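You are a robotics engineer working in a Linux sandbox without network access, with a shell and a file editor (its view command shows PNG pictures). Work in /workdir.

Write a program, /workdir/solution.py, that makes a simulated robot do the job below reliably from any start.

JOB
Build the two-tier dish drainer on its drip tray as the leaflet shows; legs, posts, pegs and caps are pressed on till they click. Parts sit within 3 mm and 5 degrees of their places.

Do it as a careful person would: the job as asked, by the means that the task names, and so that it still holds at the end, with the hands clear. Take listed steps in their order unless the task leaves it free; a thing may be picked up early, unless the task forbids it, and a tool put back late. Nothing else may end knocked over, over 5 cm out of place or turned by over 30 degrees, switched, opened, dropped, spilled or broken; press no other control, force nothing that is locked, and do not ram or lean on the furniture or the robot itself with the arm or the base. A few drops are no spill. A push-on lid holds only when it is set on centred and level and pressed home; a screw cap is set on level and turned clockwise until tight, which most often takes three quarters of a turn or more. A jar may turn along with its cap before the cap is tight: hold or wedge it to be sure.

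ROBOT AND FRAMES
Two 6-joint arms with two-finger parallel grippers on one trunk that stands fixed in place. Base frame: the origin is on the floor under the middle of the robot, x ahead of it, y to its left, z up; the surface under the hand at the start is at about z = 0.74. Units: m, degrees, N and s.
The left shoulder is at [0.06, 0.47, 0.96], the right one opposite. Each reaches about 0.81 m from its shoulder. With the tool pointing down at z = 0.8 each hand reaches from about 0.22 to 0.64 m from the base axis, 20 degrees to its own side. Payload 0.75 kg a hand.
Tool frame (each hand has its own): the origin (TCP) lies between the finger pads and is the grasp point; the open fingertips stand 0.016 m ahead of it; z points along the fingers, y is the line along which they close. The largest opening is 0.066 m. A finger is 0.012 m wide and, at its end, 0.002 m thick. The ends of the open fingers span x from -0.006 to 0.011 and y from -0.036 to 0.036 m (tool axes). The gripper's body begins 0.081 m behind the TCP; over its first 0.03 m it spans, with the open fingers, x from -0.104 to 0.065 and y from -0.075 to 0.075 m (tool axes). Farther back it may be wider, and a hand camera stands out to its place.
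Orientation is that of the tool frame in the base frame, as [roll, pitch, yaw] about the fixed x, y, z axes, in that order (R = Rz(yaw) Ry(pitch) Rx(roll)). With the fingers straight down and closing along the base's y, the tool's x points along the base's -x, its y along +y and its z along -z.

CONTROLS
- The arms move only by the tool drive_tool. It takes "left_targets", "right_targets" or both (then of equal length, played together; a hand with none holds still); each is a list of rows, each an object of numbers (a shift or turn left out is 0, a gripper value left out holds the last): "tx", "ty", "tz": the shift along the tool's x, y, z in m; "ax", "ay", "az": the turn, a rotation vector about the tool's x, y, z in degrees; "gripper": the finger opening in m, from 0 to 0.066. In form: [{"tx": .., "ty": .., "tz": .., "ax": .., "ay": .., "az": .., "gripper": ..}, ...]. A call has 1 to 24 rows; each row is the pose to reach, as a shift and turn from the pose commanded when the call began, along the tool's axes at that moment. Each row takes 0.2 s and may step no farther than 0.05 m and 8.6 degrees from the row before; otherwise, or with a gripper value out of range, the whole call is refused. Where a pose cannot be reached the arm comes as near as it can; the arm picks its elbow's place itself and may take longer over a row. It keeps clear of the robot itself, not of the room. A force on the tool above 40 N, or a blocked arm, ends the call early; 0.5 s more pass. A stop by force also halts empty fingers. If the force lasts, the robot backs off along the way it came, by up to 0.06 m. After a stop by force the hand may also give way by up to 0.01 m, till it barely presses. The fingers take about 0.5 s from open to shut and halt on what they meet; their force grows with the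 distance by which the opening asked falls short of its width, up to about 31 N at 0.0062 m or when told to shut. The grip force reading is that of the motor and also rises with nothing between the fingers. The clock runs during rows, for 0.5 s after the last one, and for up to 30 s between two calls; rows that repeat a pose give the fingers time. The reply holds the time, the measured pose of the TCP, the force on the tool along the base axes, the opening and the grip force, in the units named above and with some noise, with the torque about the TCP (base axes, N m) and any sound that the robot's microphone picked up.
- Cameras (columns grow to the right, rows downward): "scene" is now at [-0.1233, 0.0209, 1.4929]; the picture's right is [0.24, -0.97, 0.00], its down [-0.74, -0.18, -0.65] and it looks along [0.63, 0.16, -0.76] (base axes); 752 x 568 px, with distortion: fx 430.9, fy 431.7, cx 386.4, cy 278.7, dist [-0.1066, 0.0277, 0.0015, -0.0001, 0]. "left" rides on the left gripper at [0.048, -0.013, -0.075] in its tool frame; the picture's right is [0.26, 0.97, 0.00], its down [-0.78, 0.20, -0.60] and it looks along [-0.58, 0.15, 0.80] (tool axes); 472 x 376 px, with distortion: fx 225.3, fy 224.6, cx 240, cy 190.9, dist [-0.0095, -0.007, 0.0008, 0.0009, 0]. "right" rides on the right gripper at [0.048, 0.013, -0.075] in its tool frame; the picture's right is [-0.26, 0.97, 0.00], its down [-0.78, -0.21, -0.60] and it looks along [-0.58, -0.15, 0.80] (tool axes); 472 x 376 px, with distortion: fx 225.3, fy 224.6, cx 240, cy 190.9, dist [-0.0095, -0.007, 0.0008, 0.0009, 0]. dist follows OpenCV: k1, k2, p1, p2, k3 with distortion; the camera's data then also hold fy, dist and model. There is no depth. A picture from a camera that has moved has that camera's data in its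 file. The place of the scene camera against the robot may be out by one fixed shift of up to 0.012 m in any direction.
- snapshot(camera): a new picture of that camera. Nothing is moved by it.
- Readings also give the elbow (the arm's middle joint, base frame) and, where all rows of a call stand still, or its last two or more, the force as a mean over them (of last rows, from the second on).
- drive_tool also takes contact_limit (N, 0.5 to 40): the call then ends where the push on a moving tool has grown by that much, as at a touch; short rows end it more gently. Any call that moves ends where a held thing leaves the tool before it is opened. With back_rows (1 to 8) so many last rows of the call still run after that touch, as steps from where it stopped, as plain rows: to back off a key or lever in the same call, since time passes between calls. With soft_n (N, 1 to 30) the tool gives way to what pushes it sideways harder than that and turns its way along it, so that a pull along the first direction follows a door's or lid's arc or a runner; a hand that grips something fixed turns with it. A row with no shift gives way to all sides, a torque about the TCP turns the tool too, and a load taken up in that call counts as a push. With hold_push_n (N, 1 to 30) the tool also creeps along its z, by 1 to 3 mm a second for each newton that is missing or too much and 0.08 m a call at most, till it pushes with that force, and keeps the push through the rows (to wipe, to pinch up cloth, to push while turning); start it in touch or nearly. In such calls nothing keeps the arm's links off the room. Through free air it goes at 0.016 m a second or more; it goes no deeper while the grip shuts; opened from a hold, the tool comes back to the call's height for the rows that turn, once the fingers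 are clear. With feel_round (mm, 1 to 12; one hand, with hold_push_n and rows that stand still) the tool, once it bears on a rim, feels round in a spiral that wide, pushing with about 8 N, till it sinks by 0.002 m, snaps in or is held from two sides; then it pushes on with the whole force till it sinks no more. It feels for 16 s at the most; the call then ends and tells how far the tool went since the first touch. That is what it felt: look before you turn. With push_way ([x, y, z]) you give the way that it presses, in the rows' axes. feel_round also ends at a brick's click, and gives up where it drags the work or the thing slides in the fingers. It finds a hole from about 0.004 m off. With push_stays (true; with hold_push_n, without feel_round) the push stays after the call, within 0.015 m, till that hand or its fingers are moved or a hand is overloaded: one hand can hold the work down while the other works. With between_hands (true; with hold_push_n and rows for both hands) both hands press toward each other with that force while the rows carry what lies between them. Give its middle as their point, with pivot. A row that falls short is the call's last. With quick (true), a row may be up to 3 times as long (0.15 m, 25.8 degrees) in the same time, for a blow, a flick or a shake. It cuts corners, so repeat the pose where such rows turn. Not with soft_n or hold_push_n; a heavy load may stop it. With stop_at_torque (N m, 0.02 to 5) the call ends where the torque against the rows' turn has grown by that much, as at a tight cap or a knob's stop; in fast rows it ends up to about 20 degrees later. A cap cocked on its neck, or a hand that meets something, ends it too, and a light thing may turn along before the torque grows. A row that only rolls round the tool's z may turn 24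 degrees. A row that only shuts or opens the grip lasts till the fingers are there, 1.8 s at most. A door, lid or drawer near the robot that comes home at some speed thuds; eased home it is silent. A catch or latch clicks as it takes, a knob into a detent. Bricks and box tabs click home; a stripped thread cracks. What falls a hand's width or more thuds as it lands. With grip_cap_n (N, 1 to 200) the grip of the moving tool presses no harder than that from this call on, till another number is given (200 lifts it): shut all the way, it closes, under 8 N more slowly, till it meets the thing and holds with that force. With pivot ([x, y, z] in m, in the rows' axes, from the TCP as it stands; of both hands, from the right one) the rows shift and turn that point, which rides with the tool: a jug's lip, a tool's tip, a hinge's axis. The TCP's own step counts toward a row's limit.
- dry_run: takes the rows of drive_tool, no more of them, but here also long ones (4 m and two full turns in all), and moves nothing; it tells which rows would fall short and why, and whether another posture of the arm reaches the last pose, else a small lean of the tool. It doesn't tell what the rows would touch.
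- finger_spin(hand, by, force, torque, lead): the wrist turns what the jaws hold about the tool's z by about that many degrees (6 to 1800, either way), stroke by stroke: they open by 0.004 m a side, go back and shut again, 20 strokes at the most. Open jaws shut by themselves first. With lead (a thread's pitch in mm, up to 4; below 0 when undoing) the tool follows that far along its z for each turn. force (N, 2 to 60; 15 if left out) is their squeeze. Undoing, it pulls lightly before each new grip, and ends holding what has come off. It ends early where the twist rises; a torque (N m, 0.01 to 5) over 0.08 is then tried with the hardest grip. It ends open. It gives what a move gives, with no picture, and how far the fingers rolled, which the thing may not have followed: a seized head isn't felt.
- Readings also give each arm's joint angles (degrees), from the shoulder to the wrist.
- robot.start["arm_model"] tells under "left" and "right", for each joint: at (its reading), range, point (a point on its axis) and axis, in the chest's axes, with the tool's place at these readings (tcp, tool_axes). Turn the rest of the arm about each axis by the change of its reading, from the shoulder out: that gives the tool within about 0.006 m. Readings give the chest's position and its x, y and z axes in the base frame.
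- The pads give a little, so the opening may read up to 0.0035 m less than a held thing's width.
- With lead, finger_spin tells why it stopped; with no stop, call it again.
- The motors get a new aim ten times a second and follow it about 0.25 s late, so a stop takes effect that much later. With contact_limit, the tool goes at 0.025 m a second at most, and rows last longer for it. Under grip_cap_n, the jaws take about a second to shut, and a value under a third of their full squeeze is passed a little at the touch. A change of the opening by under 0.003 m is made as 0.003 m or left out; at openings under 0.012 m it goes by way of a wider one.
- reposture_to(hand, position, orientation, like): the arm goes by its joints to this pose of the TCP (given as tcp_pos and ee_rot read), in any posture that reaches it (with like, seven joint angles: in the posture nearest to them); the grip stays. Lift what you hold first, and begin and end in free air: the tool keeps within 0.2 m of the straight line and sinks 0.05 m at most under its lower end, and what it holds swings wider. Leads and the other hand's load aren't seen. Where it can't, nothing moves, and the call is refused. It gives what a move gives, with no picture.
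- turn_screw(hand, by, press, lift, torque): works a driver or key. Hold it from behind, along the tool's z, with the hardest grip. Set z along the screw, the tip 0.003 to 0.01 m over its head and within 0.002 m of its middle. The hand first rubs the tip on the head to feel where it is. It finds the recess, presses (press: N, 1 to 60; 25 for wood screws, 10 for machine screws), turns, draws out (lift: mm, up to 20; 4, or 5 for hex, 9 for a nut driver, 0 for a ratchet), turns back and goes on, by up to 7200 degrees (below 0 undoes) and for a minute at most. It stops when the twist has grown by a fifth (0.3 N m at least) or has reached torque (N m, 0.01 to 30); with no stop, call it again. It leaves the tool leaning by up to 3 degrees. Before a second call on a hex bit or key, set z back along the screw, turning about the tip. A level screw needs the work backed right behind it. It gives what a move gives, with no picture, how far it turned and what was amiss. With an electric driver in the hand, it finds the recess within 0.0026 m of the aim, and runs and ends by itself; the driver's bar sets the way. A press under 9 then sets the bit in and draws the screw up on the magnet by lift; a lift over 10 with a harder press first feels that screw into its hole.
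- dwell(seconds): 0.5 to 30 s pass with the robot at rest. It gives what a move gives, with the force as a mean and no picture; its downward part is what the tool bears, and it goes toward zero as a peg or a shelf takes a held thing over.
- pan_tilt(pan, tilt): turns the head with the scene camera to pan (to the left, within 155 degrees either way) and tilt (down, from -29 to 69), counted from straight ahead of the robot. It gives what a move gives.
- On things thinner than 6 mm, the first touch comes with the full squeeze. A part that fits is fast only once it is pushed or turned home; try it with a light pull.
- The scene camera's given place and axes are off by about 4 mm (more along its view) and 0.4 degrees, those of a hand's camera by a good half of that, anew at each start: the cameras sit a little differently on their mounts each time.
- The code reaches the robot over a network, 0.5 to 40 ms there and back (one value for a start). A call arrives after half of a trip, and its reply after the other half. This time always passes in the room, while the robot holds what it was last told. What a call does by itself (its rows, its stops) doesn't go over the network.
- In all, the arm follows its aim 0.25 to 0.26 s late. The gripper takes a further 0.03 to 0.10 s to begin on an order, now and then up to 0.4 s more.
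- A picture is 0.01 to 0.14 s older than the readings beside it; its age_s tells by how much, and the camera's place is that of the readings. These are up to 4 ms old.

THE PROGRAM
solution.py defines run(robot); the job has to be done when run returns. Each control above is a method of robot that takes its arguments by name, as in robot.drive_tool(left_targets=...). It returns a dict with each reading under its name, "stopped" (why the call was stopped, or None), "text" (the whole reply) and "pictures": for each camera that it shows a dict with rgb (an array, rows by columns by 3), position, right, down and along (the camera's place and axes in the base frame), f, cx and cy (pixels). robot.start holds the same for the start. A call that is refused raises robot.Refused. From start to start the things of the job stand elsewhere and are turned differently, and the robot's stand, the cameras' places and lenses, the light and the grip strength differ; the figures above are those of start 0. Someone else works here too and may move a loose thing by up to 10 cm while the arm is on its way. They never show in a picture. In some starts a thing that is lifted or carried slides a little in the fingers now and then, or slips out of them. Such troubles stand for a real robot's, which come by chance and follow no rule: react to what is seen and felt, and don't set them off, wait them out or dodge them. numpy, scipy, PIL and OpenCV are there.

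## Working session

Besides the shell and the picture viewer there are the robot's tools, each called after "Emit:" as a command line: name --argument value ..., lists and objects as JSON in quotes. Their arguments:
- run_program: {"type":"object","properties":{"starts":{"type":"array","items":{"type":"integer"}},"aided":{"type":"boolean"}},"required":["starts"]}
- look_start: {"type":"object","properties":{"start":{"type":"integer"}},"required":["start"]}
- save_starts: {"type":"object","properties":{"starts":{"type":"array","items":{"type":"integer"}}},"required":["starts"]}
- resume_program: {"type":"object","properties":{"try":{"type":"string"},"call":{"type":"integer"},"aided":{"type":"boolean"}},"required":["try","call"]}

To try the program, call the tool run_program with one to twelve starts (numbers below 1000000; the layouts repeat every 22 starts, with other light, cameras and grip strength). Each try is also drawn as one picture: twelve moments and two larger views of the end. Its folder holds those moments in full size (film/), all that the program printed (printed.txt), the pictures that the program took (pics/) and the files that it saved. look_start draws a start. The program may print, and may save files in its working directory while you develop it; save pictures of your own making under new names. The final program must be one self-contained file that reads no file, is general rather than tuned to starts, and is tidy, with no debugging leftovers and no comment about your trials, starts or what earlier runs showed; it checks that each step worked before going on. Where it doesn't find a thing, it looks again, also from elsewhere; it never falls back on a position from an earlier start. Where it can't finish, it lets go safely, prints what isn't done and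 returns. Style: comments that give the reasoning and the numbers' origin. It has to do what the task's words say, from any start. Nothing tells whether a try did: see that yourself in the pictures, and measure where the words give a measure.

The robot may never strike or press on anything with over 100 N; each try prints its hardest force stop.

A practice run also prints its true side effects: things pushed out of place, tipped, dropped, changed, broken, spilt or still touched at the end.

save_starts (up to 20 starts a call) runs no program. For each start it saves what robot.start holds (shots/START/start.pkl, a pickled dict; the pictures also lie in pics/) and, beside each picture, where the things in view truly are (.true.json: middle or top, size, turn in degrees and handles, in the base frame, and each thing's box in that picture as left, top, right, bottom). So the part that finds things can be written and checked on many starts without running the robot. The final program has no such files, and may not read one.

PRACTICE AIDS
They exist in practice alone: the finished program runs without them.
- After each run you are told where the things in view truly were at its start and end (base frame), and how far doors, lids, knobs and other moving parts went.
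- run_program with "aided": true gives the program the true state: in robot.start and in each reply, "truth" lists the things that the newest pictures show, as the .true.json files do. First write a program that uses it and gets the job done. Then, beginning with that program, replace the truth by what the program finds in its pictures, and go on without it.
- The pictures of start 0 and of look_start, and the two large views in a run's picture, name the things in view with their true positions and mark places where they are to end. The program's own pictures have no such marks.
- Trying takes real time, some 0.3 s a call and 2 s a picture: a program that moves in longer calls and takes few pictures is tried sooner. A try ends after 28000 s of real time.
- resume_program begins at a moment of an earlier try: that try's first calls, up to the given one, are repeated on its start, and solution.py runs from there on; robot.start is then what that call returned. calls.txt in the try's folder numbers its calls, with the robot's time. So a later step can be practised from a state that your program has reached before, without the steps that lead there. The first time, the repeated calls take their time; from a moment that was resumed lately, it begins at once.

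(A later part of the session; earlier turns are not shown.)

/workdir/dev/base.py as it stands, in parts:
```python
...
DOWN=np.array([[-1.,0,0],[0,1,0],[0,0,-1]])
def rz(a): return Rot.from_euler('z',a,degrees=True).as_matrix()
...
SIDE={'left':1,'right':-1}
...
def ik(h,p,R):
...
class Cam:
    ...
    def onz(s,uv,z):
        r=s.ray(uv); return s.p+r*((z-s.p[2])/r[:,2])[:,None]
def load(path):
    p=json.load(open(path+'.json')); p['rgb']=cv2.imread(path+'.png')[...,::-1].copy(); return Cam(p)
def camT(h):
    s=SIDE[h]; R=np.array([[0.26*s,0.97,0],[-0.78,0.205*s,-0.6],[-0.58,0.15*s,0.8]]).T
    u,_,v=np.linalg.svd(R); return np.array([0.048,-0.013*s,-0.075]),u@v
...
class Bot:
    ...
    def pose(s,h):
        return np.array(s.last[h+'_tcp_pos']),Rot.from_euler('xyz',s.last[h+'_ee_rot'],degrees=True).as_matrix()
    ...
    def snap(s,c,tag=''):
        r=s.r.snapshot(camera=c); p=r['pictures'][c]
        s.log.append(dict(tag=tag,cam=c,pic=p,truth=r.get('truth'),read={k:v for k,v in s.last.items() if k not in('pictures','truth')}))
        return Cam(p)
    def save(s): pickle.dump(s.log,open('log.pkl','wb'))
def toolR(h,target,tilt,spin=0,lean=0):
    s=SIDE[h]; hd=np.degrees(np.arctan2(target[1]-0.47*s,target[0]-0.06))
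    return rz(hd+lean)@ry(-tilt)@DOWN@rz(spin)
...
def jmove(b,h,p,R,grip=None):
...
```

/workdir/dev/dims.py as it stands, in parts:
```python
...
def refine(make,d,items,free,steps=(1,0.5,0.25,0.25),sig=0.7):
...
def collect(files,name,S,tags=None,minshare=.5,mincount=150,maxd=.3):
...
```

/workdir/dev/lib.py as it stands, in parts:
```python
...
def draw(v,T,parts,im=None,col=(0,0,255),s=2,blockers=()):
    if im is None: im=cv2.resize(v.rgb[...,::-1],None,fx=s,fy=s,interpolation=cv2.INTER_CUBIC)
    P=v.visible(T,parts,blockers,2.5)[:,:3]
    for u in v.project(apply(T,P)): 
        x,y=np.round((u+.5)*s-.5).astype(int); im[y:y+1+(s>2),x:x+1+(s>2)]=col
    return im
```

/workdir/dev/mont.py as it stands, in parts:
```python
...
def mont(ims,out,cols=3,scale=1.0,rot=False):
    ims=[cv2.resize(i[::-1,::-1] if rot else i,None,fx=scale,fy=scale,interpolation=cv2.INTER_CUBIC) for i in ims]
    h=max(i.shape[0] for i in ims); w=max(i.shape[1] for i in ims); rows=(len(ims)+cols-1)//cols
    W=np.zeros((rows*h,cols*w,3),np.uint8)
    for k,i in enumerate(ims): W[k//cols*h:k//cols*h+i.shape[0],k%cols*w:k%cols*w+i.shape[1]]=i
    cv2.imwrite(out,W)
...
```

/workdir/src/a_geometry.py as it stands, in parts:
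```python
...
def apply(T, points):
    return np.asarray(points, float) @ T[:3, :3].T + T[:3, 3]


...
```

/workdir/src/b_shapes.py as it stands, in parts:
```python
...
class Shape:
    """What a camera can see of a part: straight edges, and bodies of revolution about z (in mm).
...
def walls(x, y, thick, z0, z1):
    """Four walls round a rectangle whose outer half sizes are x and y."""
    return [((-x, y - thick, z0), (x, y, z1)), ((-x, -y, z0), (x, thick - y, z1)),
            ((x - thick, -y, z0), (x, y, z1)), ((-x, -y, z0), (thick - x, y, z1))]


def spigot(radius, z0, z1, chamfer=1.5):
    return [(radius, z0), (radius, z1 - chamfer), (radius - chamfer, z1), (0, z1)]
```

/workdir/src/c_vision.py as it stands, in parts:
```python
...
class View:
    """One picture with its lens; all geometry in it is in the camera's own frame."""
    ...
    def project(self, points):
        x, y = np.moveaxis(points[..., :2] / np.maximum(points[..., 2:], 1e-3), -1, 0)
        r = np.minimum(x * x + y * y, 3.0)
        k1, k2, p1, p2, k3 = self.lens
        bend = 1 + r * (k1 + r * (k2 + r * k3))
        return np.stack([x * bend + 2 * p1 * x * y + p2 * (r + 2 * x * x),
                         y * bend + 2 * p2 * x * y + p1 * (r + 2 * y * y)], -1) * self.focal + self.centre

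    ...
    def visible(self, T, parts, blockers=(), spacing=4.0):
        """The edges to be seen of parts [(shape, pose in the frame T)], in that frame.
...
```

```bash
cd /workdir; python -c "
import pickle,numpy as np
np.set_printoptions(suppress=True,linewidth=190,precision=2)
for s in (4,20):
  R=pickle.load(open(f'runs/008_start{s}/rec.pkl','rb')); q0=R[0]['cmd']; print(q0)
  for r in R: print(r['tag'][:3],'%.1f'%r['t'],(r['cmd']-q0)[[0,1,4]],'e',r['q']-r['cmd'],'z %.4f'%r['p'][2],r['F'],r['M'])
"
```

```text
[-33.    29.16  98.12   2.95  27.79  -5.56]
zer 9.3 [0. 0. 0.] e [-0.15  0.47  0.06 -0.67  0.24  0.49] z 0.8250 [0.7, -1.0, 1.1] [0.03, -0.02, -0.02]
big 10.7 [2. 2. 2.] e [-0.34  0.17  0.35 -0.05 -0.12 -0.16] z 0.7960 [-0.1, -0.2, 0.8] [0.01, 0.02, 0.05]
big 12.0 [-2. -2. -2.] e [ 0.12  1.86  1.04  0.41  0.22 -0.11] z 0.8395 [0.3, -0.5, -1.6] [0.08, -0.01, -0.05]
big 13.3 [2. 2. 2.] e [-0.38  0.34 -0.1   0.19  0.18 -0.49] z 0.7965 [0.3, -0.4, 1.1] [-0.06, -0.02, 0.04]
big 14.6 [-2. -2. -2.] e [ 0.3   1.75  1.03 -0.33  0.48  0.35] z 0.8401 [1.2, 0.3, -1.2] [0.03, 0.03, 0.0]
big 16.1 [0. 0. 0.] e [-0.17  0.37  0.24 -0.48 -0.03  0.39] z 0.8253 [0.2, -0.2, 1.7] [-0.01, 0.01, -0.02]
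sma 16.8 [-0.2 -0.2 -0.2] e [ 0.02  0.72  0.43 -0.06  0.34  0.12] z 0.8238 [-0.2, 0.2, 0.3] [0.02, 0.05, -0.01]
sma 17.6 [-0.4 -0.4 -0.4] e [0.24 0.89 0.65 0.02 0.23 0.17] z 0.8243 [0.2, -1.0, -0.2] [0.03, 0.03, 0.0]
sma 18.3 [-0.6 -0.6 -0.6] e [ 0.28  1.14  0.53  0.2   0.62 -0.02] z 0.8255 [-1.0, 0.7, 0.0] [-0.02, -0.01, 0.0]
sma 19.0 [-0.8 -0.8 -0.8] e [ 0.22  1.33  0.72  0.39  0.32 -0.32] z 0.8263 [-0.8, -0.3, -0.7] [0.01, 0.05, 0.01]
sma 19.7 [-1. -1. -1.] e [ 0.21  1.46  0.87  0.82  0.34 -0.69] z 0.8275 [-0.4, 0.6, 0.3] [0.03, -0.02, 0.0]
sma 20.4 [-1.2 -1.2 -1.2] e [ 0.33  1.7   0.77  0.44  0.45 -0.39] z 0.8289 [-1.0, 0.3, -1.7] [0.0, -0.01, -0.03]
sma 21.1 [-1. -1. -1.] e [ 0.1   1.51  0.55  0.06 -0.04 -0.19] z 0.8294 [1.1, -1.2, -0.2] [0.05, 0.04, 0.01]
sma 21.9 [-0.8 -0.8 -0.8] e [-0.09  1.31  0.31 -0.15 -0.09 -0.19] z 0.8294 [1.4, -0.4, -0.7] [0.0, -0.01, 0.05]
sma 22.6 [-0.6 -0.6 -0.6] e [-0.26  1.06  0.2  -0.1   0.09 -0.32] z 0.8288 [0.0, -0.6, -0.6] [0.0, -0.01, 0.02]
sma 23.3 [-0.4 -0.4 -0.4] e [-0.28  0.85  0.13 -0.39 -0.03 -0.19] z 0.8280 [0.2, -0.6, 0.5] [0.03, 0.0, 0.03]
sma 24.0 [-0.2 -0.2 -0.2] e [-0.39  0.67  0.15 -0.04  0.16 -0.27] z 0.8260 [-0.1, -0.5, -0.3] [0.0, -0.02, -0.03]
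sma 24.7 [0. 0. 0.] e [-0.32  0.47  0.02 -0.26  0.3  -0.3 ] z 0.8252 [-0.8, -0.1, 0.3] [-0.05, 0.0, 0.06]
sma 25.5 [0.2 0.2 0.2] e [-0.24  0.42 -0.01 -0.61  0.08 -0.02] z 0.8229 [0.0, -1.1, 0.5] [0.0, 0.02, 0.02]
sma 26.2 [0.4 0.4 0.4] e [-0.37  0.35  0.15  0.11 -0.18 -0.25] z 0.8199 [-0.3, -0.3, 0.6] [0.01, 0.03, -0.01]
sma 27.0 [0.6 0.6 0.6] e [-0.17  0.39  0.22  0.05 -0.19 -0.12] z 0.8160 [0.1, -1.1, 0.8] [0.0, -0.03, -0.02]
sma 27.7 [0.8 0.8 0.8] e [-0.27  0.36  0.12 -0.26 -0.07  0.05] z 0.8135 [-0.7, -0.9, 0.5] [0.02, -0.03, -0.03]
sma 28.4 [1. 1. 1.] e [-0.26  0.58  0.05 -0.19  0.29 -0.09] z 0.8084 [-1.0, -0.4, 0.5] [-0.02, 0.0, 0.02]
sti 29.1 [1. 1. 1.] e [-0.24  0.59  0.06 -0.22  0.38 -0.04] z 0.8082 [-0.2, 0.5, 0.6] [-0.02, -0.02, 0.06]
sti 29.9 [1. 1. 1.] e [-0.23  0.6   0.07 -0.22  0.34 -0.03] z 0.8080 [-0.6, 0.6, 0.3] [-0.05, 0.01, -0.02]
sti 30.6 [1. 1. 1.] e [-0.23  0.62  0.08 -0.22  0.33 -0.03] z 0.8079 [-1.2, 0.0, 0.7] [-0.01, -0.03, 0.03]
pre 31.7 [ 0.    2.35 -2.85] e [ 0.17  0.4   0.54  0.45  0.28 -0.13] z 0.8031 [-0.1, 0.6, 0.6] [0.03, 0.02, -0.02]
pre 32.8 [ 0.    6.12 -6.92] e [ 0.12  0.44  0.26  0.92  0.55 -0.71] z 0.7740 [-0.1, 1.3, 0.9] [0.0, 0.05, -0.02]
pre 33.9 [ 0.    8.8  -9.48] e [ 0.14 -0.09  0.3  -0.12  0.09 -0.08] z 0.7592 [-2.1, 2.7, 7.9] [0.07, 0.04, 0.0]
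pre 35.0 [  0.    10.18 -10.7 ] e [ 0.15 -0.95  0.11 -0.32 -0.17  0.24] z 0.7584 [-5.6, 3.8, 15.9] [0.01, 0.07, -0.01]
pre 36.2 [  0.    10.88 -11.3 ] e [ 0.14 -1.4  -0.15 -0.4  -0.06  0.41] z 0.7587 [-5.2, 4.8, 18.2] [0.05, 0.06, 0.0]
pre 37.3 [  0.    11.58 -11.89] e [ 0.14 -1.78 -0.27 -0.21 -0.26  0.25] z 0.7581 [-6.0, 4.8, 22.6] [0.03, 0.13, -0.03]
pre 38.4 [  0.    12.3  -12.48] e [ 0.13 -2.21 -0.48 -0.48 -0.23  0.52] z 0.7581 [-6.9, 5.4, 25.0] [0.06, 0.09, -0.07]
pre 39.5 [  0.    13.02 -13.05] e [ 0.11 -2.62 -0.62 -0.27 -0.38  0.32] z 0.7579 [-6.5, 4.9, 27.9] [0.03, 0.13, -0.01]
pre 40.6 [  0.    13.74 -13.61] e [ 0.13 -3.09 -0.58 -0.27 -0.66  0.25] z 0.7575 [-7.4, 6.2, 30.7] [0.01, 0.15, -0.03]
pre 41.8 [  0.    14.47 -14.16] e [ 0.15 -3.54 -0.75 -0.63 -0.65  0.64] z 0.7576 [-7.8, 5.7, 33.2] [0.06, 0.16, -0.03]
pre 42.9 [  0.    15.21 -14.7 ] e [ 0.11 -3.99 -0.85 -0.33 -0.79  0.34] z 0.7577 [-9.4, 5.8, 35.6] [0.02, 0.17, -0.01]
pre 43.9 [  0.    15.95 -15.23] e [ 0.11 -4.5  -0.98 -0.73 -0.97  0.49] z 0.7585 [-0.9, 1.7, 5.4] [0.01, 0.0, 0.01]
[-33.    29.16  98.12   2.95  27.79  -5.56]
zer 8.7 [0. 0. 0.] e [-0.09  0.44  0.1   0.33  0.08 -0.06] z 0.8254 [0.1, 0.3, 0.1] [0.02, 0.04, -0.05]
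big 10.1 [2. 2. 2.] e [-0.35  0.39 -0.02 -0.54  0.02  0.06] z 0.7957 [0.5, -0.9, 1.2] [0.01, -0.02, 0.05]
big 11.6 [-2. -2. -2.] e [ 0.23  1.63  1.07  0.23  0.09 -0.09] z 0.8416 [0.0, 0.5, -1.0] [0.02, -0.03, -0.02]
big 12.9 [2. 2. 2.] e [-0.34  0.45 -0.31 -0.01  0.46 -0.36] z 0.7962 [0.4, -0.5, 0.5] [-0.05, -0.04, 0.07]
big 14.3 [-2. -2. -2.] e [ 0.57  1.89  0.86 -0.13  0.56  0.77] z 0.8397 [-0.4, -0.6, -1.5] [0.02, 0.02, 0.01]
big 15.6 [0. 0. 0.] e [-0.25  0.17  0.26 -0.09 -0.13 -0.29] z 0.8272 [0.5, -1.1, 1.2] [-0.03, -0.02, -0.01]
sma 16.3 [-0.2 -0.2 -0.2] e [-0.03  0.41  0.49  0.05  0.2  -0.02] z 0.8265 [-0.4, -0.2, 0.8] [0.04, 0.05, 0.01]
sma 17.1 [-0.4 -0.4 -0.4] e [ 0.2   0.62  0.7  -0.13  0.26  0.27] z 0.8265 [-1.0, 0.5, 0.0] [0.04, 0.02, 0.01]
sma 17.8 [-0.6 -0.6 -0.6] e [0.29 0.83 0.7  0.16 0.44 0.11] z 0.8275 [-1.0, 2.2, 0.3] [0.04, 0.0, -0.02]
sma 18.5 [-0.8 -0.8 -0.8] e [ 0.39  1.02  0.69  0.22  0.45 -0.19] z 0.8291 [-1.3, 0.6, 0.7] [0.02, 0.01, 0.02]
sma 19.2 [-1. -1. -1.] e [ 0.58  1.24  0.77 -0.77  0.48  0.8 ] z 0.8298 [-0.5, 1.1, -1.0] [0.01, 0.04, 0.0]
sma 19.9 [-1.2 -1.2 -1.2] e [ 0.42  1.38  0.91 -0.19  0.21  0.44] z 0.8314 [0.4, -0.3, -1.0] [0.02, 0.03, -0.05]
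sma 20.6 [-1. -1. -1.] e [ 0.22  1.18  0.69 -0.14  0.05  0.2 ] z 0.8315 [0.2, -0.1, -0.8] [-0.04, -0.04, 0.0]
sma 21.4 [-0.8 -0.8 -0.8] e [ 0.02  0.96  0.53 -0.02  0.05 -0.03] z 0.8311 [1.2, -0.2, 0.1] [0.0, 0.02, 0.0]
sma 22.1 [-0.6 -0.6 -0.6] e [-0.19  0.76  0.4  -0.23 -0.12 -0.23] z 0.8307 [0.3, -1.3, -0.5] [0.02, -0.01, 0.0]
sma 22.8 [-0.4 -0.4 -0.4] e [-0.35  0.56  0.31 -0.11  0.19 -0.32] z 0.8293 [0.0, -0.7, 1.0] [-0.03, -0.02, 0.02]
sma 23.6 [-0.2 -0.2 -0.2] e [-0.29  0.48  0.24 -0.22  0.06 -0.11] z 0.8274 [-0.1, 0.3, 1.1] [-0.03, 0.0, 0.03]
sma 24.3 [0. 0. 0.] e [-0.29  0.43  0.17  0.23 -0.09 -0.06] z 0.8253 [0.5, 0.4, 0.7] [-0.01, -0.04, -0.04]
sma 25.1 [0.2 0.2 0.2] e [-0.34  0.42  0.06  0.04 -0.08 -0.15] z 0.8227 [0.2, -0.1, 1.6] [0.02, 0.03, 0.0]
sma 25.8 [0.4 0.4 0.4] e [-0.22  0.52 -0.06 -0.59 -0.06  0.42] z 0.8193 [1.2, -0.6, 0.5] [0.01, -0.02, -0.03]
sma 26.5 [0.6 0.6 0.6] e [-0.4   0.56 -0.22 -0.19  0.18  0.07] z 0.8164 [-0.1, 0.5, 0.1] [-0.06, -0.01, 0.01]
sma 27.2 [0.8 0.8 0.8] e [-0.33  0.57 -0.09  0.15  0.55 -0.17] z 0.8120 [-1.5, 0.3, -0.4] [-0.03, 0.0, -0.04]
sma 27.9 [1. 1. 1.] e [-0.33  0.45 -0.07 -0.05  0.15 -0.09] z 0.8104 [0.3, -1.0, 1.1] [-0.01, 0.01, 0.03]
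sti 28.6 [1. 1. 1.] e [-0.3   0.48 -0.12 -0.09  0.26 -0.02] z 0.8102 [0.1, -0.3, 0.9] [-0.01, -0.04, 0.01]
sti 29.4 [1. 1. 1.] e [-0.29  0.48 -0.08 -0.09  0.23 -0.02] z 0.8101 [0.1, -1.3, 1.2] [-0.01, 0.0, 0.04]
sti 30.1 [1. 1. 1.] e [-0.29  0.48 -0.04 -0.09  0.18 -0.02] z 0.8099 [-0.4, -0.4, 0.4] [-0.01, -0.02, 0.05]
pre 31.2 [ 0.    2.35 -2.85] e [ 0.28  0.31  0.44 -0.3   0.34  0.37] z 0.8043 [0.0, 0.5, 0.7] [0.0, 0.01, 0.0]
pre 32.3 [ 0.    6.12 -6.92] e [ 0.3   0.4   0.16 -0.61  0.22  0.7 ] z 0.7752 [-0.1, 0.2, 0.4] [0.01, 0.03, -0.02]
pre 33.4 [ 0.    8.8  -9.48] e [ 0.22 -0.24  0.3  -0.36 -0.18  0.41] z 0.7609 [-1.3, 1.6, 9.2] [-0.02, 0.11, -0.01]
pre 34.5 [  0.    10.18 -10.7 ] e [ 0.24 -1.29  0.43 -0.49 -0.46  0.58] z 0.7603 [-4.5, 2.6, 18.6] [0.04, 0.16, 0.0]
pre 35.7 [  0.    10.88 -11.3 ] e [ 0.25 -1.68  0.13 -0.74 -0.49  0.84] z 0.7604 [-6.2, 3.7, 21.1] [0.02, 0.11, 0.01]
pre 36.8 [  0.    11.58 -11.89] e [ 0.23 -2.15  0.14 -0.71 -0.72  0.9 ] z 0.7601 [-6.4, 3.3, 24.0] [0.08, 0.16, -0.03]
pre 37.9 [  0.    12.3  -12.48] e [ 0.19 -2.47 -0.26 -0.58 -0.6   0.75] z 0.7600 [-7.1, 5.2, 26.8] [0.04, 0.14, -0.03]
pre 39.0 [  0.    13.02 -13.05] e [ 0.24 -3.03 -0.23 -1.02 -0.58  1.25] z 0.7600 [-8.1, 5.1, 28.9] [0.08, 0.18, -0.01]
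pre 40.1 [  0.    13.74 -13.61] e [ 0.23 -3.45 -0.35 -1.04 -0.75  1.36] z 0.7598 [-8.9, 5.1, 31.8] [0.06, 0.17, 0.0]
pre 41.2 [  0.    14.47 -14.16] e [ 0.22 -3.81 -0.64 -0.73 -0.68  0.98] z 0.7597 [-8.1, 6.7, 33.3] [0.05, 0.19, -0.06]
pre 42.4 [  0.    15.21 -14.7 ] e [ 0.27 -4.17 -0.89 -0.67 -0.78  0.81] z 0.7596 [-10.2, 5.7, 37.2] [0.03, 0.19, -0.06]
pre 43.3 [  0.    15.95 -15.23] e [ 0.21 -4.84 -0.84 -0.08 -0.85  0.28] z 0.7608 [-1.5, -0.3, 5.2] [-0.08, -0.01, -0.04]
```

```bash
cd /workdir/dev; cat > models1.py <<'EOF'
from dims import *
def tier(d):
    X,Y,H,W=d['X'],d['Y'],d['H'],d['W']; lines=[]
    for s in (1,-1):
        for (o,sg) in ((W/2,1),(-W/2,-1)):
            for z,dark in ((H,-1),)+(((d['B'],0),) if sg>0 else ()):
                lines.append(((-98,s*(Y+o),z),(98,s*(Y+o),z),(0,s*sg,0),dark))
                lines.append(((s*(X+o),-53,z),(s*(X+o),53,z),(s*sg,0,0),dark))
    sl=[(0,0),(d['r'],0),(d['r'],d['h'])]+spigot(d['sr'],d['h'],d['sh'],d['ch'])
    rounds=[(a*110,b*65,sl) for a in(1,-1) for b in (1,-1)]
    return Shape(lines,rounds,walls(X+W/2,Y+W/2,W,d['B'],H))
TIER0=dict(X=110,Y=65,H=27,W=3,B=0,r=13,h=30,sr=6,sh=42,ch=1.5)
if __name__=='__main__':
  for name in ('glass tier','plate tier'):
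    import glob
    items=collect(['../runs/005_start0/log.pkl']+glob.glob('../runs/006_*/log.pkl'),name,tier(TIER0),maxd=.3,minshare=.35,mincount=150); print(name,len(items))
    d=refine(tier,TIER0,items[:20],[k for k in TIER0 if k not in('sh',)])
    print([round(v.fit([(tier(d),np.eye(4))],T,sp).share,2) for v,T,sp in items])
    pickle.dump((d,[(v.rgb,v.focal,v.centre,v.lens,v.pose,v.free,T) for v,T,sp in items]),open('/tmp/%s.pkl'%name[:5],'wb'))
    mont([draw(v,T,[(tier(d),np.eye(4))]) for v,T,sp in items[:4]],'/tmp/%s.png'%name[:5],2,1,True)
EOF
python models1.py
```

```text
glass tier 7
0.647 {'X': 110, 'Y': 65, 'H': 27, 'W': 3, 'B': 0, 'r': 13, 'h': 30, 'sr': 6, 'sh': 42, 'ch': 0.5}
0.663 {'X': 110, 'Y': 65, 'H': 27, 'W': 3, 'B': 0, 'r': 13, 'h': 30, 'sr': 6, 'sh': 42, 'ch': 0.5}
0.674 {'X': 110, 'Y': 65, 'H': 27, 'W': 3, 'B': 0, 'r': 13, 'h': 30, 'sr': 5.75, 'sh': 42, 'ch': 0.25}
0.674 {'X': 110, 'Y': 65, 'H': 27, 'W': 3, 'B': 0, 'r': 13, 'h': 30, 'sr': 5.75, 'sh': 42, 'ch': 0.25}
[np.float64(0.63), np.float64(0.56), np.float64(0.62), np.float64(0.76), np.float64(0.78), np.float64(0.8), np.float64(0.66)]
plate tier 5
0.591 {'X': 110, 'Y': 65, 'H': 27, 'W': 3, 'B': 0, 'r': 13, 'h': 30, 'sr': 6, 'sh': 42, 'ch': 0.5}
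0.609 {'X': 110, 'Y': 65, 'H': 27, 'W': 3, 'B': 0, 'r': 13, 'h': 30, 'sr': 6, 'sh': 42, 'ch': 0.5}
0.61 {'X': 110, 'Y': 65, 'H': 27, 'W': 3, 'B': 0.25, 'r': 13, 'h': 30, 'sr': 5.75, 'sh': 42, 'ch': 0.25}
0.611 {'X': 110, 'Y': 65, 'H': 27, 'W': 3, 'B': 0.5, 'r': 13, 'h': 29.75, 'sr': 5.75, 'sh': 42, 'ch': 0.25}
[np.float64(0.53), np.float64(0.67), np.float64(0.6), np.float64(0.67), np.float64(0.65)]/workdir/src/a_geometry.py:19: RuntimeWarning: invalid value encountered in divide
  return v / np.linalg.norm(v, axis=-1, keepdims=True)
```

```bash
cd /workdir/dev; cat > t4.py <<'EOF'
from models1 import *
def mk(t):
    v=View.__new__(View); v.rgb,v.focal,v.centre,v.lens,v.pose,v.free,T=t; v.tree=None; return v,T
def rect(v,T,z,s=3.5):
    x,y=np.meshgrid(np.arange(-130*s,130*s)/s,-np.arange(-85*s,85*s)/s)
    u=v.project(apply(T,np.stack([x,y,x*0+z],-1)*MM)).astype(np.float32)
    im=cv2.remap(v.rgb[...,::-1].copy(),u[...,0],u[...,1],cv2.INTER_CUBIC)
    for k in range(-120,121,10):
        c=int((k+130)*s); cv2.line(im,(c,int(85*s)-4),(c,int(85*s)+4),(0,0,255),1)
        if k%20==0: cv2.putText(im,str(k),(c-10,int(85*s)+16),0,.35,(0,0,255))
    for k in range(-80,81,10):
        c=int((85-k)*s); cv2.line(im,(int(130*s)-4,c),(int(130*s)+4,c),(0,0,255),1)
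    return im
if __name__=='__main__':
    d,G=pickle.load(open('/tmp/glass.pkl','rb')); e,P=pickle.load(open('/tmp/plate.pkl','rb'))
    for t in G+P: print(inv(t[-1])[:3,3]*1e3)
    mont([rect(*mk(G[i]),4) for i in (0,1)]+[rect(*mk(P[i]),4) for i in (0,1)],'/tmp/m.png',2)
EOF
python t4.py
```

```text
[ 33.38 -60.92 256.28]
[ 47.44 -79.13 150.26]
[ 128.33 -144.28  132.75]
[156.13  14.7  112.87]
[-45.56  20.89 104.  ]
[-100.74   -3.05  211.36]
[-185.93  -44.28  202.35]
[-145.67  139.71  150.14]
[-93.59 169.62 111.56]
[ 12.02 161.58 156.27]
[141.88 -14.93 215.9 ]
[ 61.78 -30.94 191.17]
```

View /tmp/m.png

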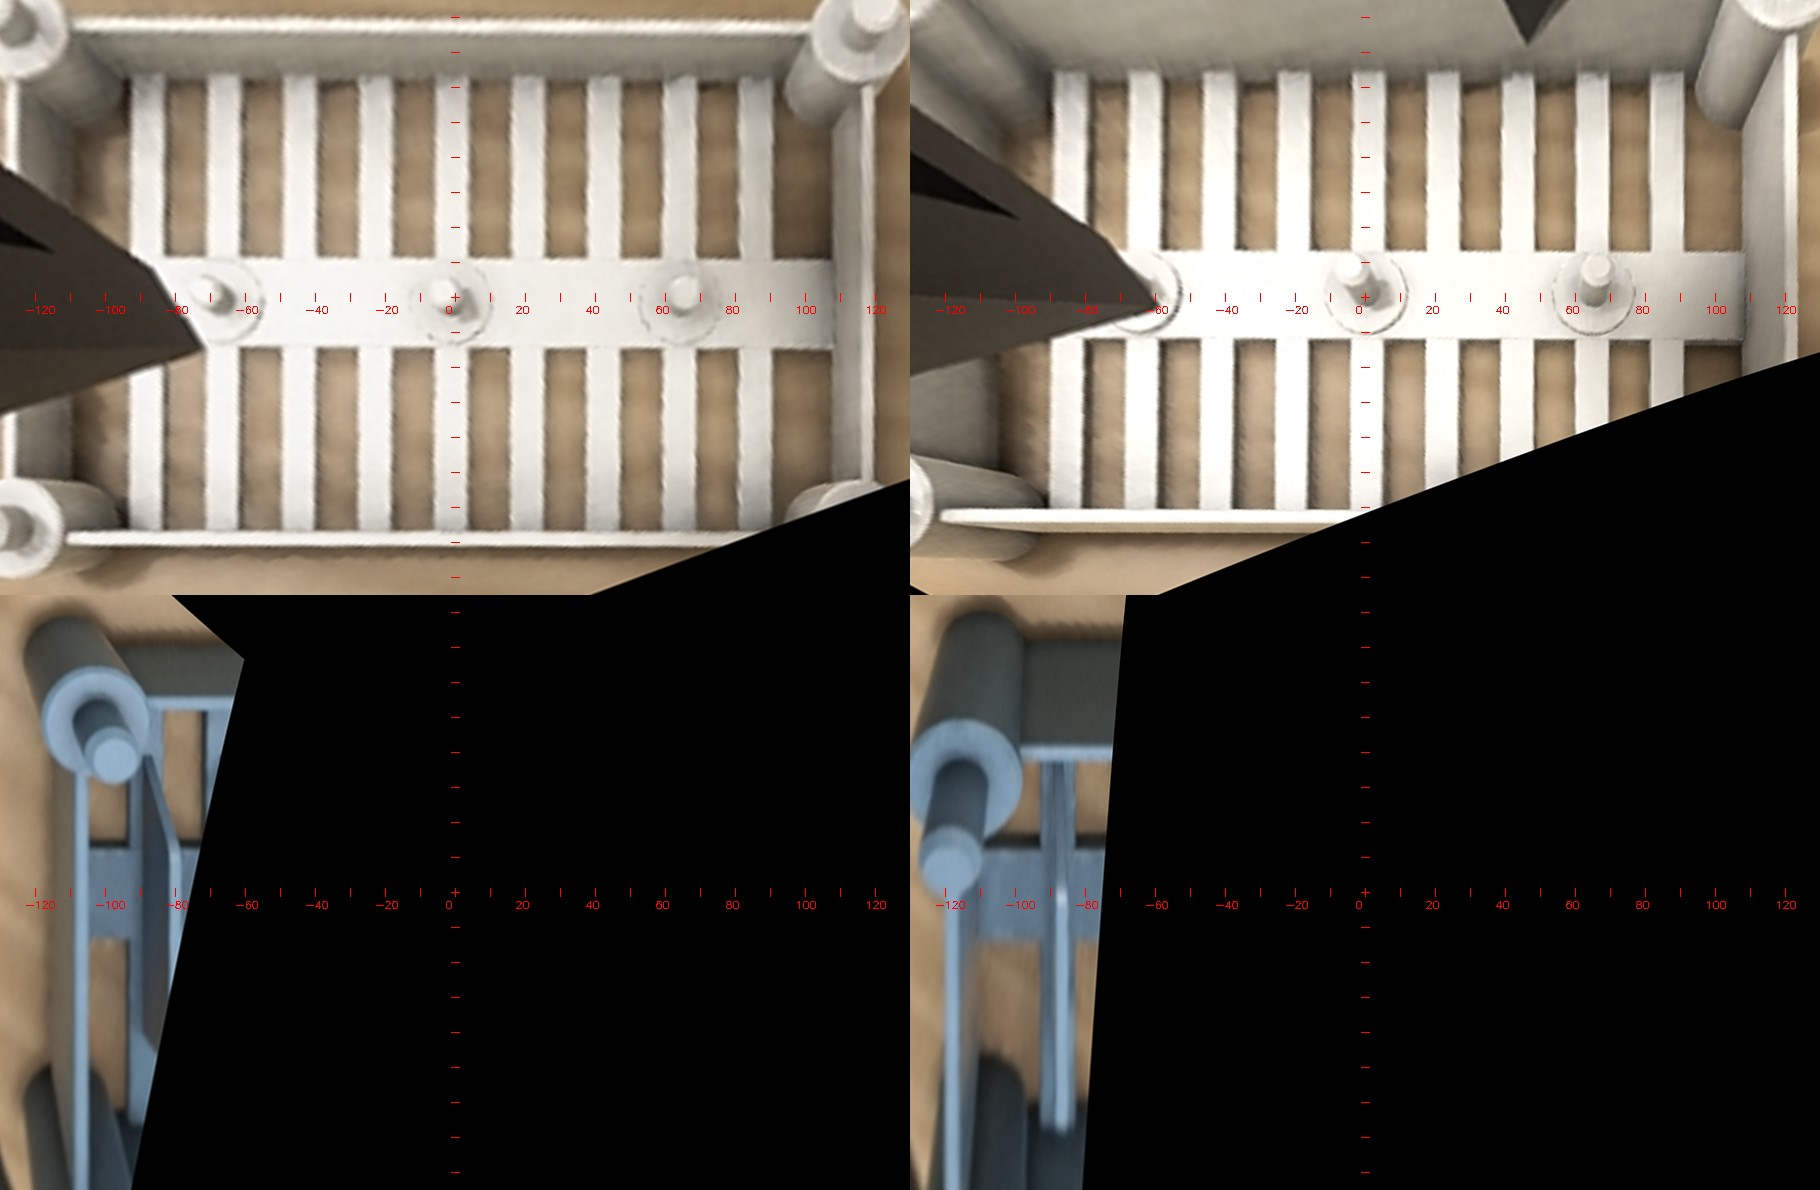

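```bash
cd /workdir/dev; cat > models2.py <<'EOF'
from models1 import *
def tier2(d):
    X,Y,H,W=110,65,d['H'],d['W']; lines=[]; F=d['F']; boxes=walls(X+W/2,Y+W/2,W,0,H)
    for s in (1,-1):
        for (o,sg) in ((W/2,1),(-W/2,-1)):
            for z,dark in ((H,-1),)+(((d['B'],0),) if sg>0 else ()):
                lines.append(((-98,s*(Y+o),z),(98,s*(Y+o),z),(0,s*sg,0),dark))
                lines.append(((s*(X+o),-53,z),(s*(X+o),53,z),(s*sg,0,0),dark))
    xs=np.arange(-4,5)*d['P']/4; w=d['w']; c=d['c']
    boxes.append(((-X,-c,d['F0']),(X,c,F)))
    for x in xs:
        boxes.append(((x-w,-Y,d['F0']),(x+w,Y,F)))
        for s in (1,-1):
            for t in (1,-1):
                lines.append(((x+s*w,t*c,F),(x+s*w,t*(Y-W/2),F),(s,0,0),-1))
                lines.append(((x+s*w,t*c,d['F0']),(x+s*w,t*(Y-W/2),d['F0']),(s,0,0),0))
    for a,b in zip(np.r_[-X+W/2,xs+w],np.r_[xs-w,X-W/2]):
        for t in (1,-1): lines.append(((a,t*c,F),(b,t*c,F),(0,t,0),-1))
    sl=[(0,0),(d['r'],0),(d['r'],d['h'])]+spigot(d['sr'],d['h'],42,d['ch'])
    rounds=[(a*110,b*65,sl) for a in(1,-1) for b in (1,-1)]
    if 'px' in d:
        st=[(d['fr']+1,F),(d['fr'],F),(d['fr'],d['fh'])]+spigot(d['pr'],d['fh'],d['ph'],d['ch'])
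        rounds+=[(k*d['px'],0,st) for k in(-1,0,1)]
    if 'rh' in d:
        t=d['rt']; rh=d['rh']
        for x in xs:
            boxes+=[((x-t,-y,F),(x+t,y,z)) for y,z in ((d['r1'],rh),((d['r0']+d['r1'])/2,(rh+F)/2))]
            for s in(1,-1):
                lines.append(((x+s*t,-d['r1'],rh),(x+s*t,d['r1'],rh),(s,0,0),-1))
                lines.append(((x+s*t,-d['r0'],F),(x+s*t,d['r0'],F),(s,0,0),1))
                for u in(1,-1): lines.append(((x+s*t,u*d['r0'],d['r2']),(x+s*t,u*d['r1'],rh),(s,0,0),0))
    return Shape(lines,rounds,boxes)
BASE=dict(H=27,W=3,B=0,r=13,h=30,sr=5.75,ch=.5,F=4,F0=0.5,P=86,w=4.5,c=12.5)
GL=dict(BASE,px=64.5,fr=11,fh=5.5,pr=4,ph=15)
PL=dict(BASE,rt=1.5,rh=28,r0=45,r1=30,r2=4)
if __name__=='__main__':
  for name,D in (('glass tier',GL),('plate tier',PL)):
    items=collect(['../runs/005_start0/log.pkl']+glob.glob('../runs/006_*/log.pkl'),name,tier(TIER0),maxd=.4,minshare=.45,mincount=200); print(name,len(items))
    items.sort(key=lambda it:np.linalg.norm(it[1][:3,3])); items=items[:9]
    d=refine(tier2,D,items,[k for k in D],steps=(2,1,.5,.25))
    print([round(float(v.fit([(tier2(d),np.eye(4))],T,sp).share),2) for v,T,sp in items])
    items.sort(key=lambda it:-len(it[0].visible(it[1],[(tier2(d),np.eye(4))])))
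    mont([draw(v,T,[(tier2(d),np.eye(4))]) for v,T,sp in items[:2]],'/tmp/%s.png'%name[:5],2,1,True)
  mont([cv2.imread('/tmp/glass.png'),cv2.imread('/tmp/plate.png')],'/tmp/m.png',1)
EOF
python models2.py 2>&1 | grep -v Warn
```

```text
glass tier 6
0.568 {'H': 27, 'W': 3, 'B': 0, 'r': 13, 'h': 30, 'sr': 5.75, 'ch': 0.5, 'F': 6, 'F0': 6.5, 'P': 86, 'w': 4.5, 'c': 12.5, 'px': 64.5, 'fr': 11, 'fh': 5.5, 'pr': 4, 'ph': 13}
0.701 {'H': 27, 'W': 3, 'B': 0, 'r': 13, 'h': 30, 'sr': 5.75, 'ch': 0.5, 'F': 6, 'F0': 6.5, 'P': 86, 'w': 4.5, 'c': 11.5, 'px': 64.5, 'fr': 11, 'fh': 6.5, 'pr': 4, 'ph': 15}
  return v / np.linalg.norm(v, axis=-1, keepdims=True)
0.708 {'H': 27, 'W': 3, 'B': 0.5, 'r': 13, 'h': 30, 'sr': 5.75, 'ch': 0.5, 'F': 6, 'F0': 6.5, 'P': 86, 'w': 4.5, 'c': 11.5, 'px': 65.0, 'fr': 11, 'fh': 6.5, 'pr': 4, 'ph': 15}
0.72 {'H': 27.25, 'W': 3, 'B': 0.75, 'r': 13, 'h': 30, 'sr': 5.75, 'ch': 0.25, 'F': 6.25, 'F0': 6.5, 'P': 86, 'w': 4.75, 'c': 11.5, 'px': 65.0, 'fr': 11, 'fh': 6.5, 'pr': 4, 'ph': 15}
[0.78, 0.75, 0.82, 0.61, 0.75, 0.72]
plate tier 3
0.463 {'H': 27, 'W': 3, 'B': 0, 'r': 13, 'h': 30, 'sr': 5.75, 'ch': 0.5, 'F': 4, 'F0': 0.5, 'P': 86, 'w': -1.5, 'c': 12.5, 'rt': 3.5, 'rh': 30, 'r0': 47, 'r1': 38, 'r2': 8}
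0.52 {'H': 27, 'W': 3, 'B': -1, 'r': 13, 'h': 30, 'sr': 5.75, 'ch': 0.5, 'F': 4, 'F0': 0.5, 'P': 86, 'w': -1.5, 'c': 12.5, 'rt': 3.5, 'rh': 29, 'r0': 43, 'r1': 38, 'r2': 14}
0.525 {'H': 27, 'W': 3, 'B': -1, 'r': 13, 'h': 30, 'sr': 5.75, 'ch': 0.5, 'F': 4, 'F0': 0.5, 'P': 86, 'w': -2.0, 'c': 13.0, 'rt': 3.5, 'rh': 29, 'r0': 43, 'r1': 38, 'r2': 14}
0.532 {'H': 26.75, 'W': 3, 'B': -1, 'r': 13, 'h': 29.75, 'sr': 5.75, 'ch': 0.25, 'F': 4.25, 'F0': 0.5, 'P': 86, 'w': -2.0, 'c': 13.0, 'rt': 3.5, 'rh': 29, 'r0': 43, 'r1': 38, 'r2': 14}
[0.48, 0.61, 0.54]
```

View /tmp/m.png

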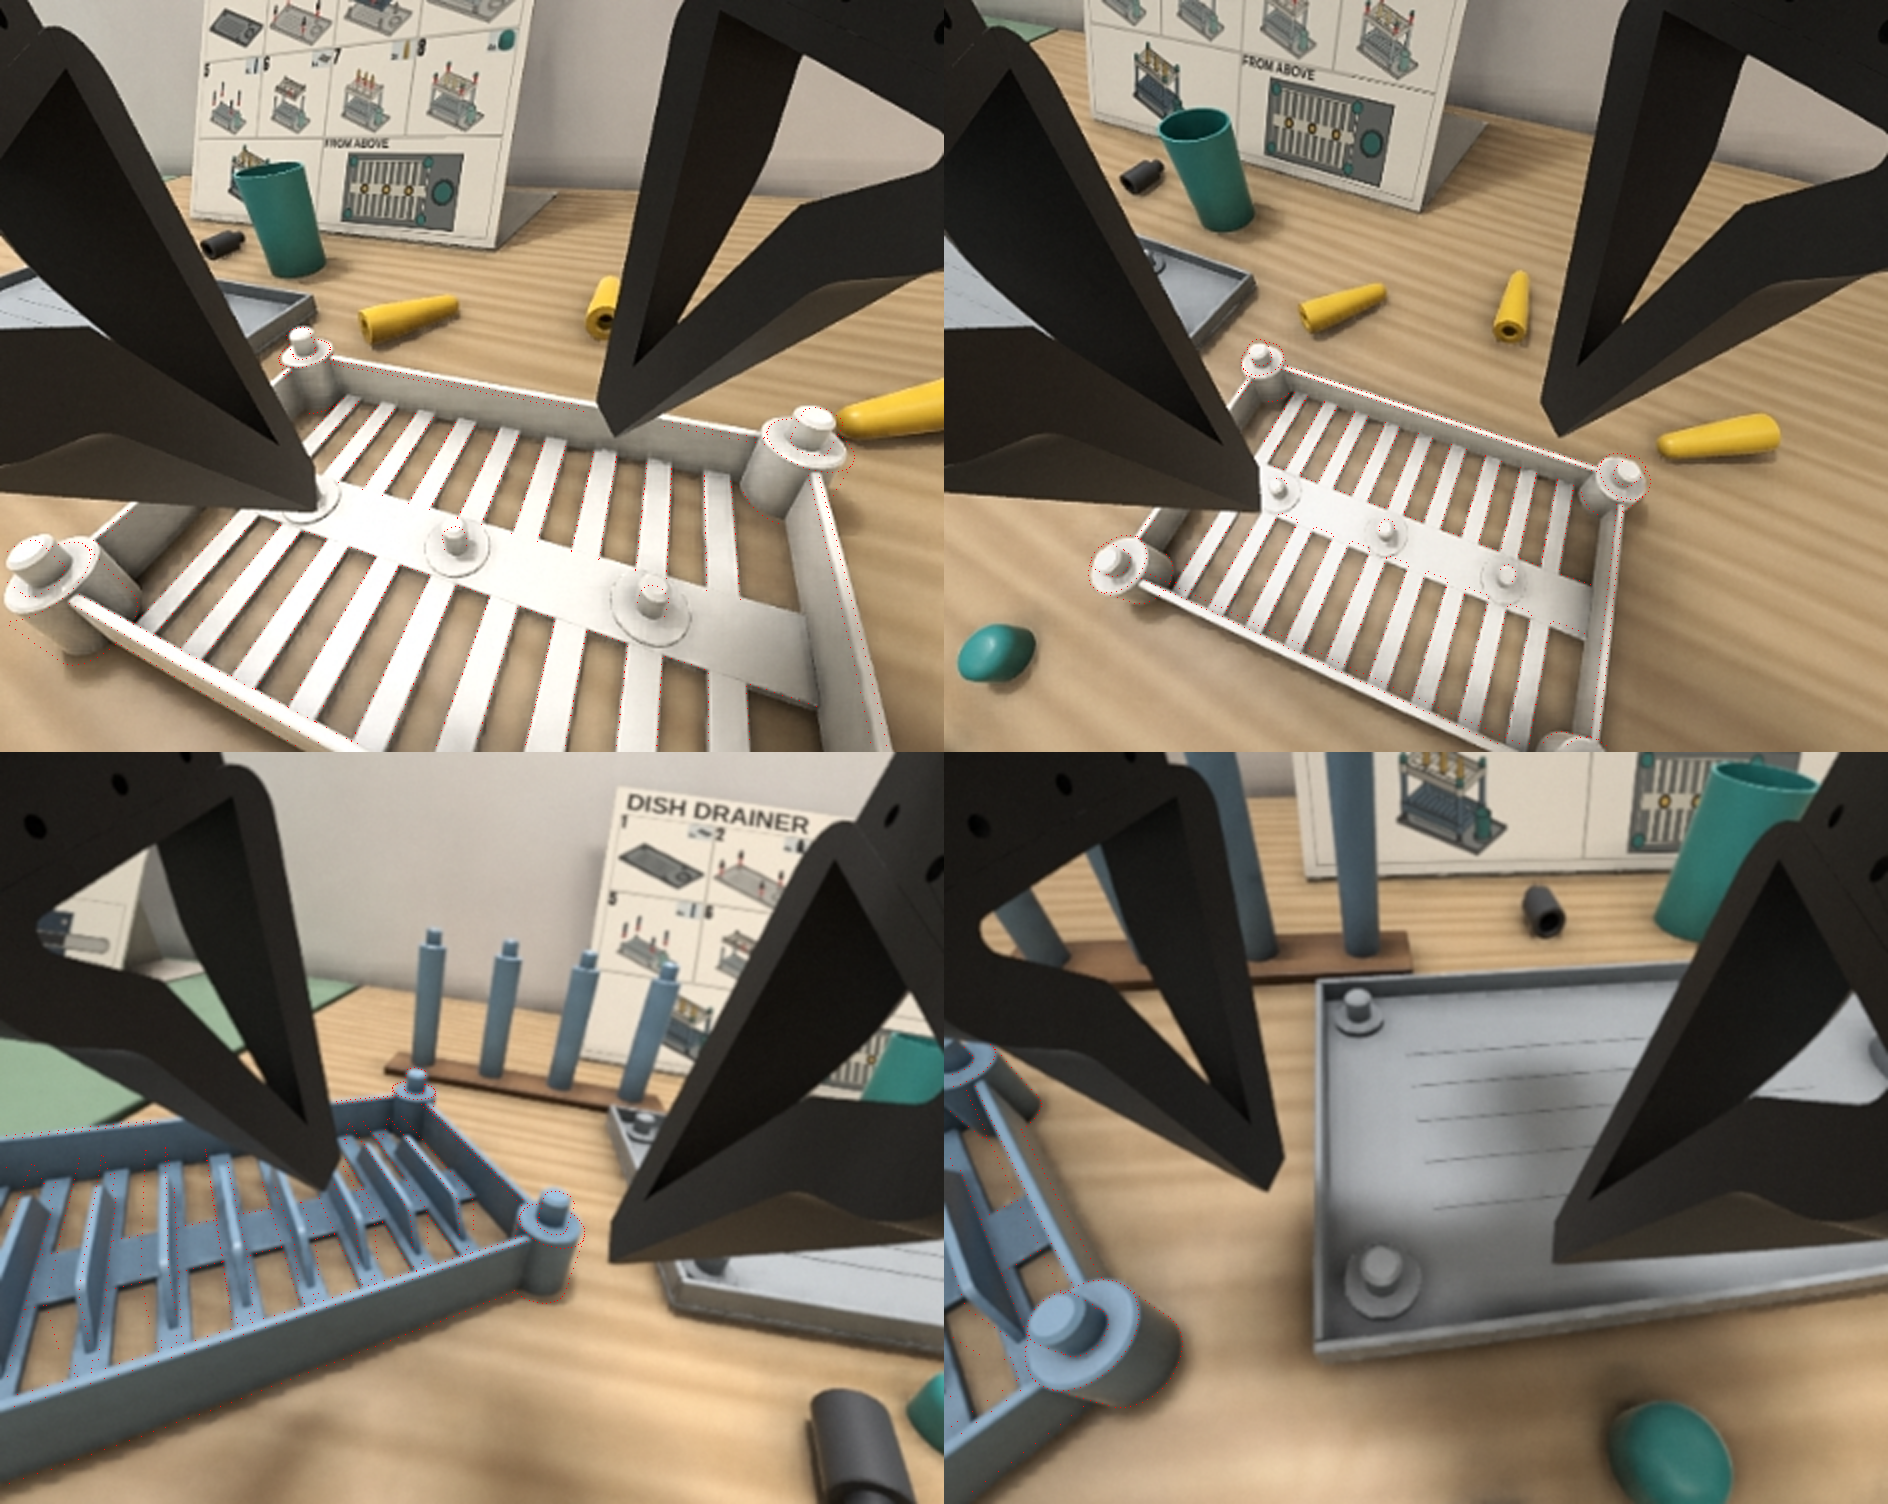

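```bash
cd /workdir; cat > solution.py <<'EOF'
import sys,os,io,contextlib
sys.path.insert(0,'/workdir/dev')
from base import *
def run(robot):
  with contextlib.redirect_stdout(io.StringIO()):
    b=Bot(robot)
    park=lambda h: jmove(b,h,[0.2,0.66*SIDE[h],1.05],rz(55*SIDE[h])@DOWN)
    for h in SIDE: park(h)
    c=b.snap('scene'); tr=b.log[-1]['truth']
    hsv=cv2.cvtColor(c.rgb,cv2.COLOR_RGB2HSV); m=((hsv[...,0]>17)&(hsv[...,0]<32)&(hsv[...,1]>175)).astype(np.uint8)
    n,lab,st,ce=cv2.connectedComponentsWithStats(m)
    pegs=[p for p,s in zip(c.onz(ce[1:],.75),st[1:]) if 60<s[4]<400 and p[1]<.3 and p[0]<.72]
    get=lambda n:[np.array(t['centre']) for t in tr if t['name']==n]
    near=lambda h,L:min(L,key=lambda p:np.hypot(p[0]-.06,p[1]-.47*SIDE[h]))
    jobs=[('left','plate',get('plate tier')[0],.2),('left','plate',get('plate tier')[0]+[0,-.07,0],.15),('left','leg',near('left',get('short leg')),.125),('left','post',near('left',get('long post')),.2),
          ('right','glass',get('glass tier')[0],.16),('right','cap',near('right',get('corner cap')),.125),('right','cup',get('cutlery cup')[0],.2),('right','peg',near('right',pegs),.14)]
    for k,(h,tag,p,d) in enumerate(jobs):
        if k==4: park('left')
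        for tilt,spin,lean in ((0,0,0),(0,80,0),(25,0,70),(35,0,0),(25,0,-70),(0,-80,0),(20,180,-25)):
            if tag in('post','cup') and tilt==0: tilt=45; lean=spin*.6; spin=0
            R=toolR(h,p,tilt,spin,lean); t,_=camT(h); x=p-R@(t+d*np.array([-.2,.05*SIDE[h],.98]))
            s=ik(h,x,R)
            if s is None or s[0][1]>68 or s[0][4]<17 or s[0][4]>120 or abs(s[0][5])>170 or abs(s[0][3])>170: continue
            if x[2]<.9 and np.linalg.norm(x-b.pose(h)[0])>.12:
                p0,R0=b.pose(h); jmove(b,h,np.r_[p0[:2],max(p0[2],.92)],R0); jmove(b,h,np.r_[x[:2],.92],R)
            jmove(b,h,x,R); b.snap(h,tag)
    b.snap('scene'); b.save()
  print(len(b.log))
EOF
```

```text
(no output)
```

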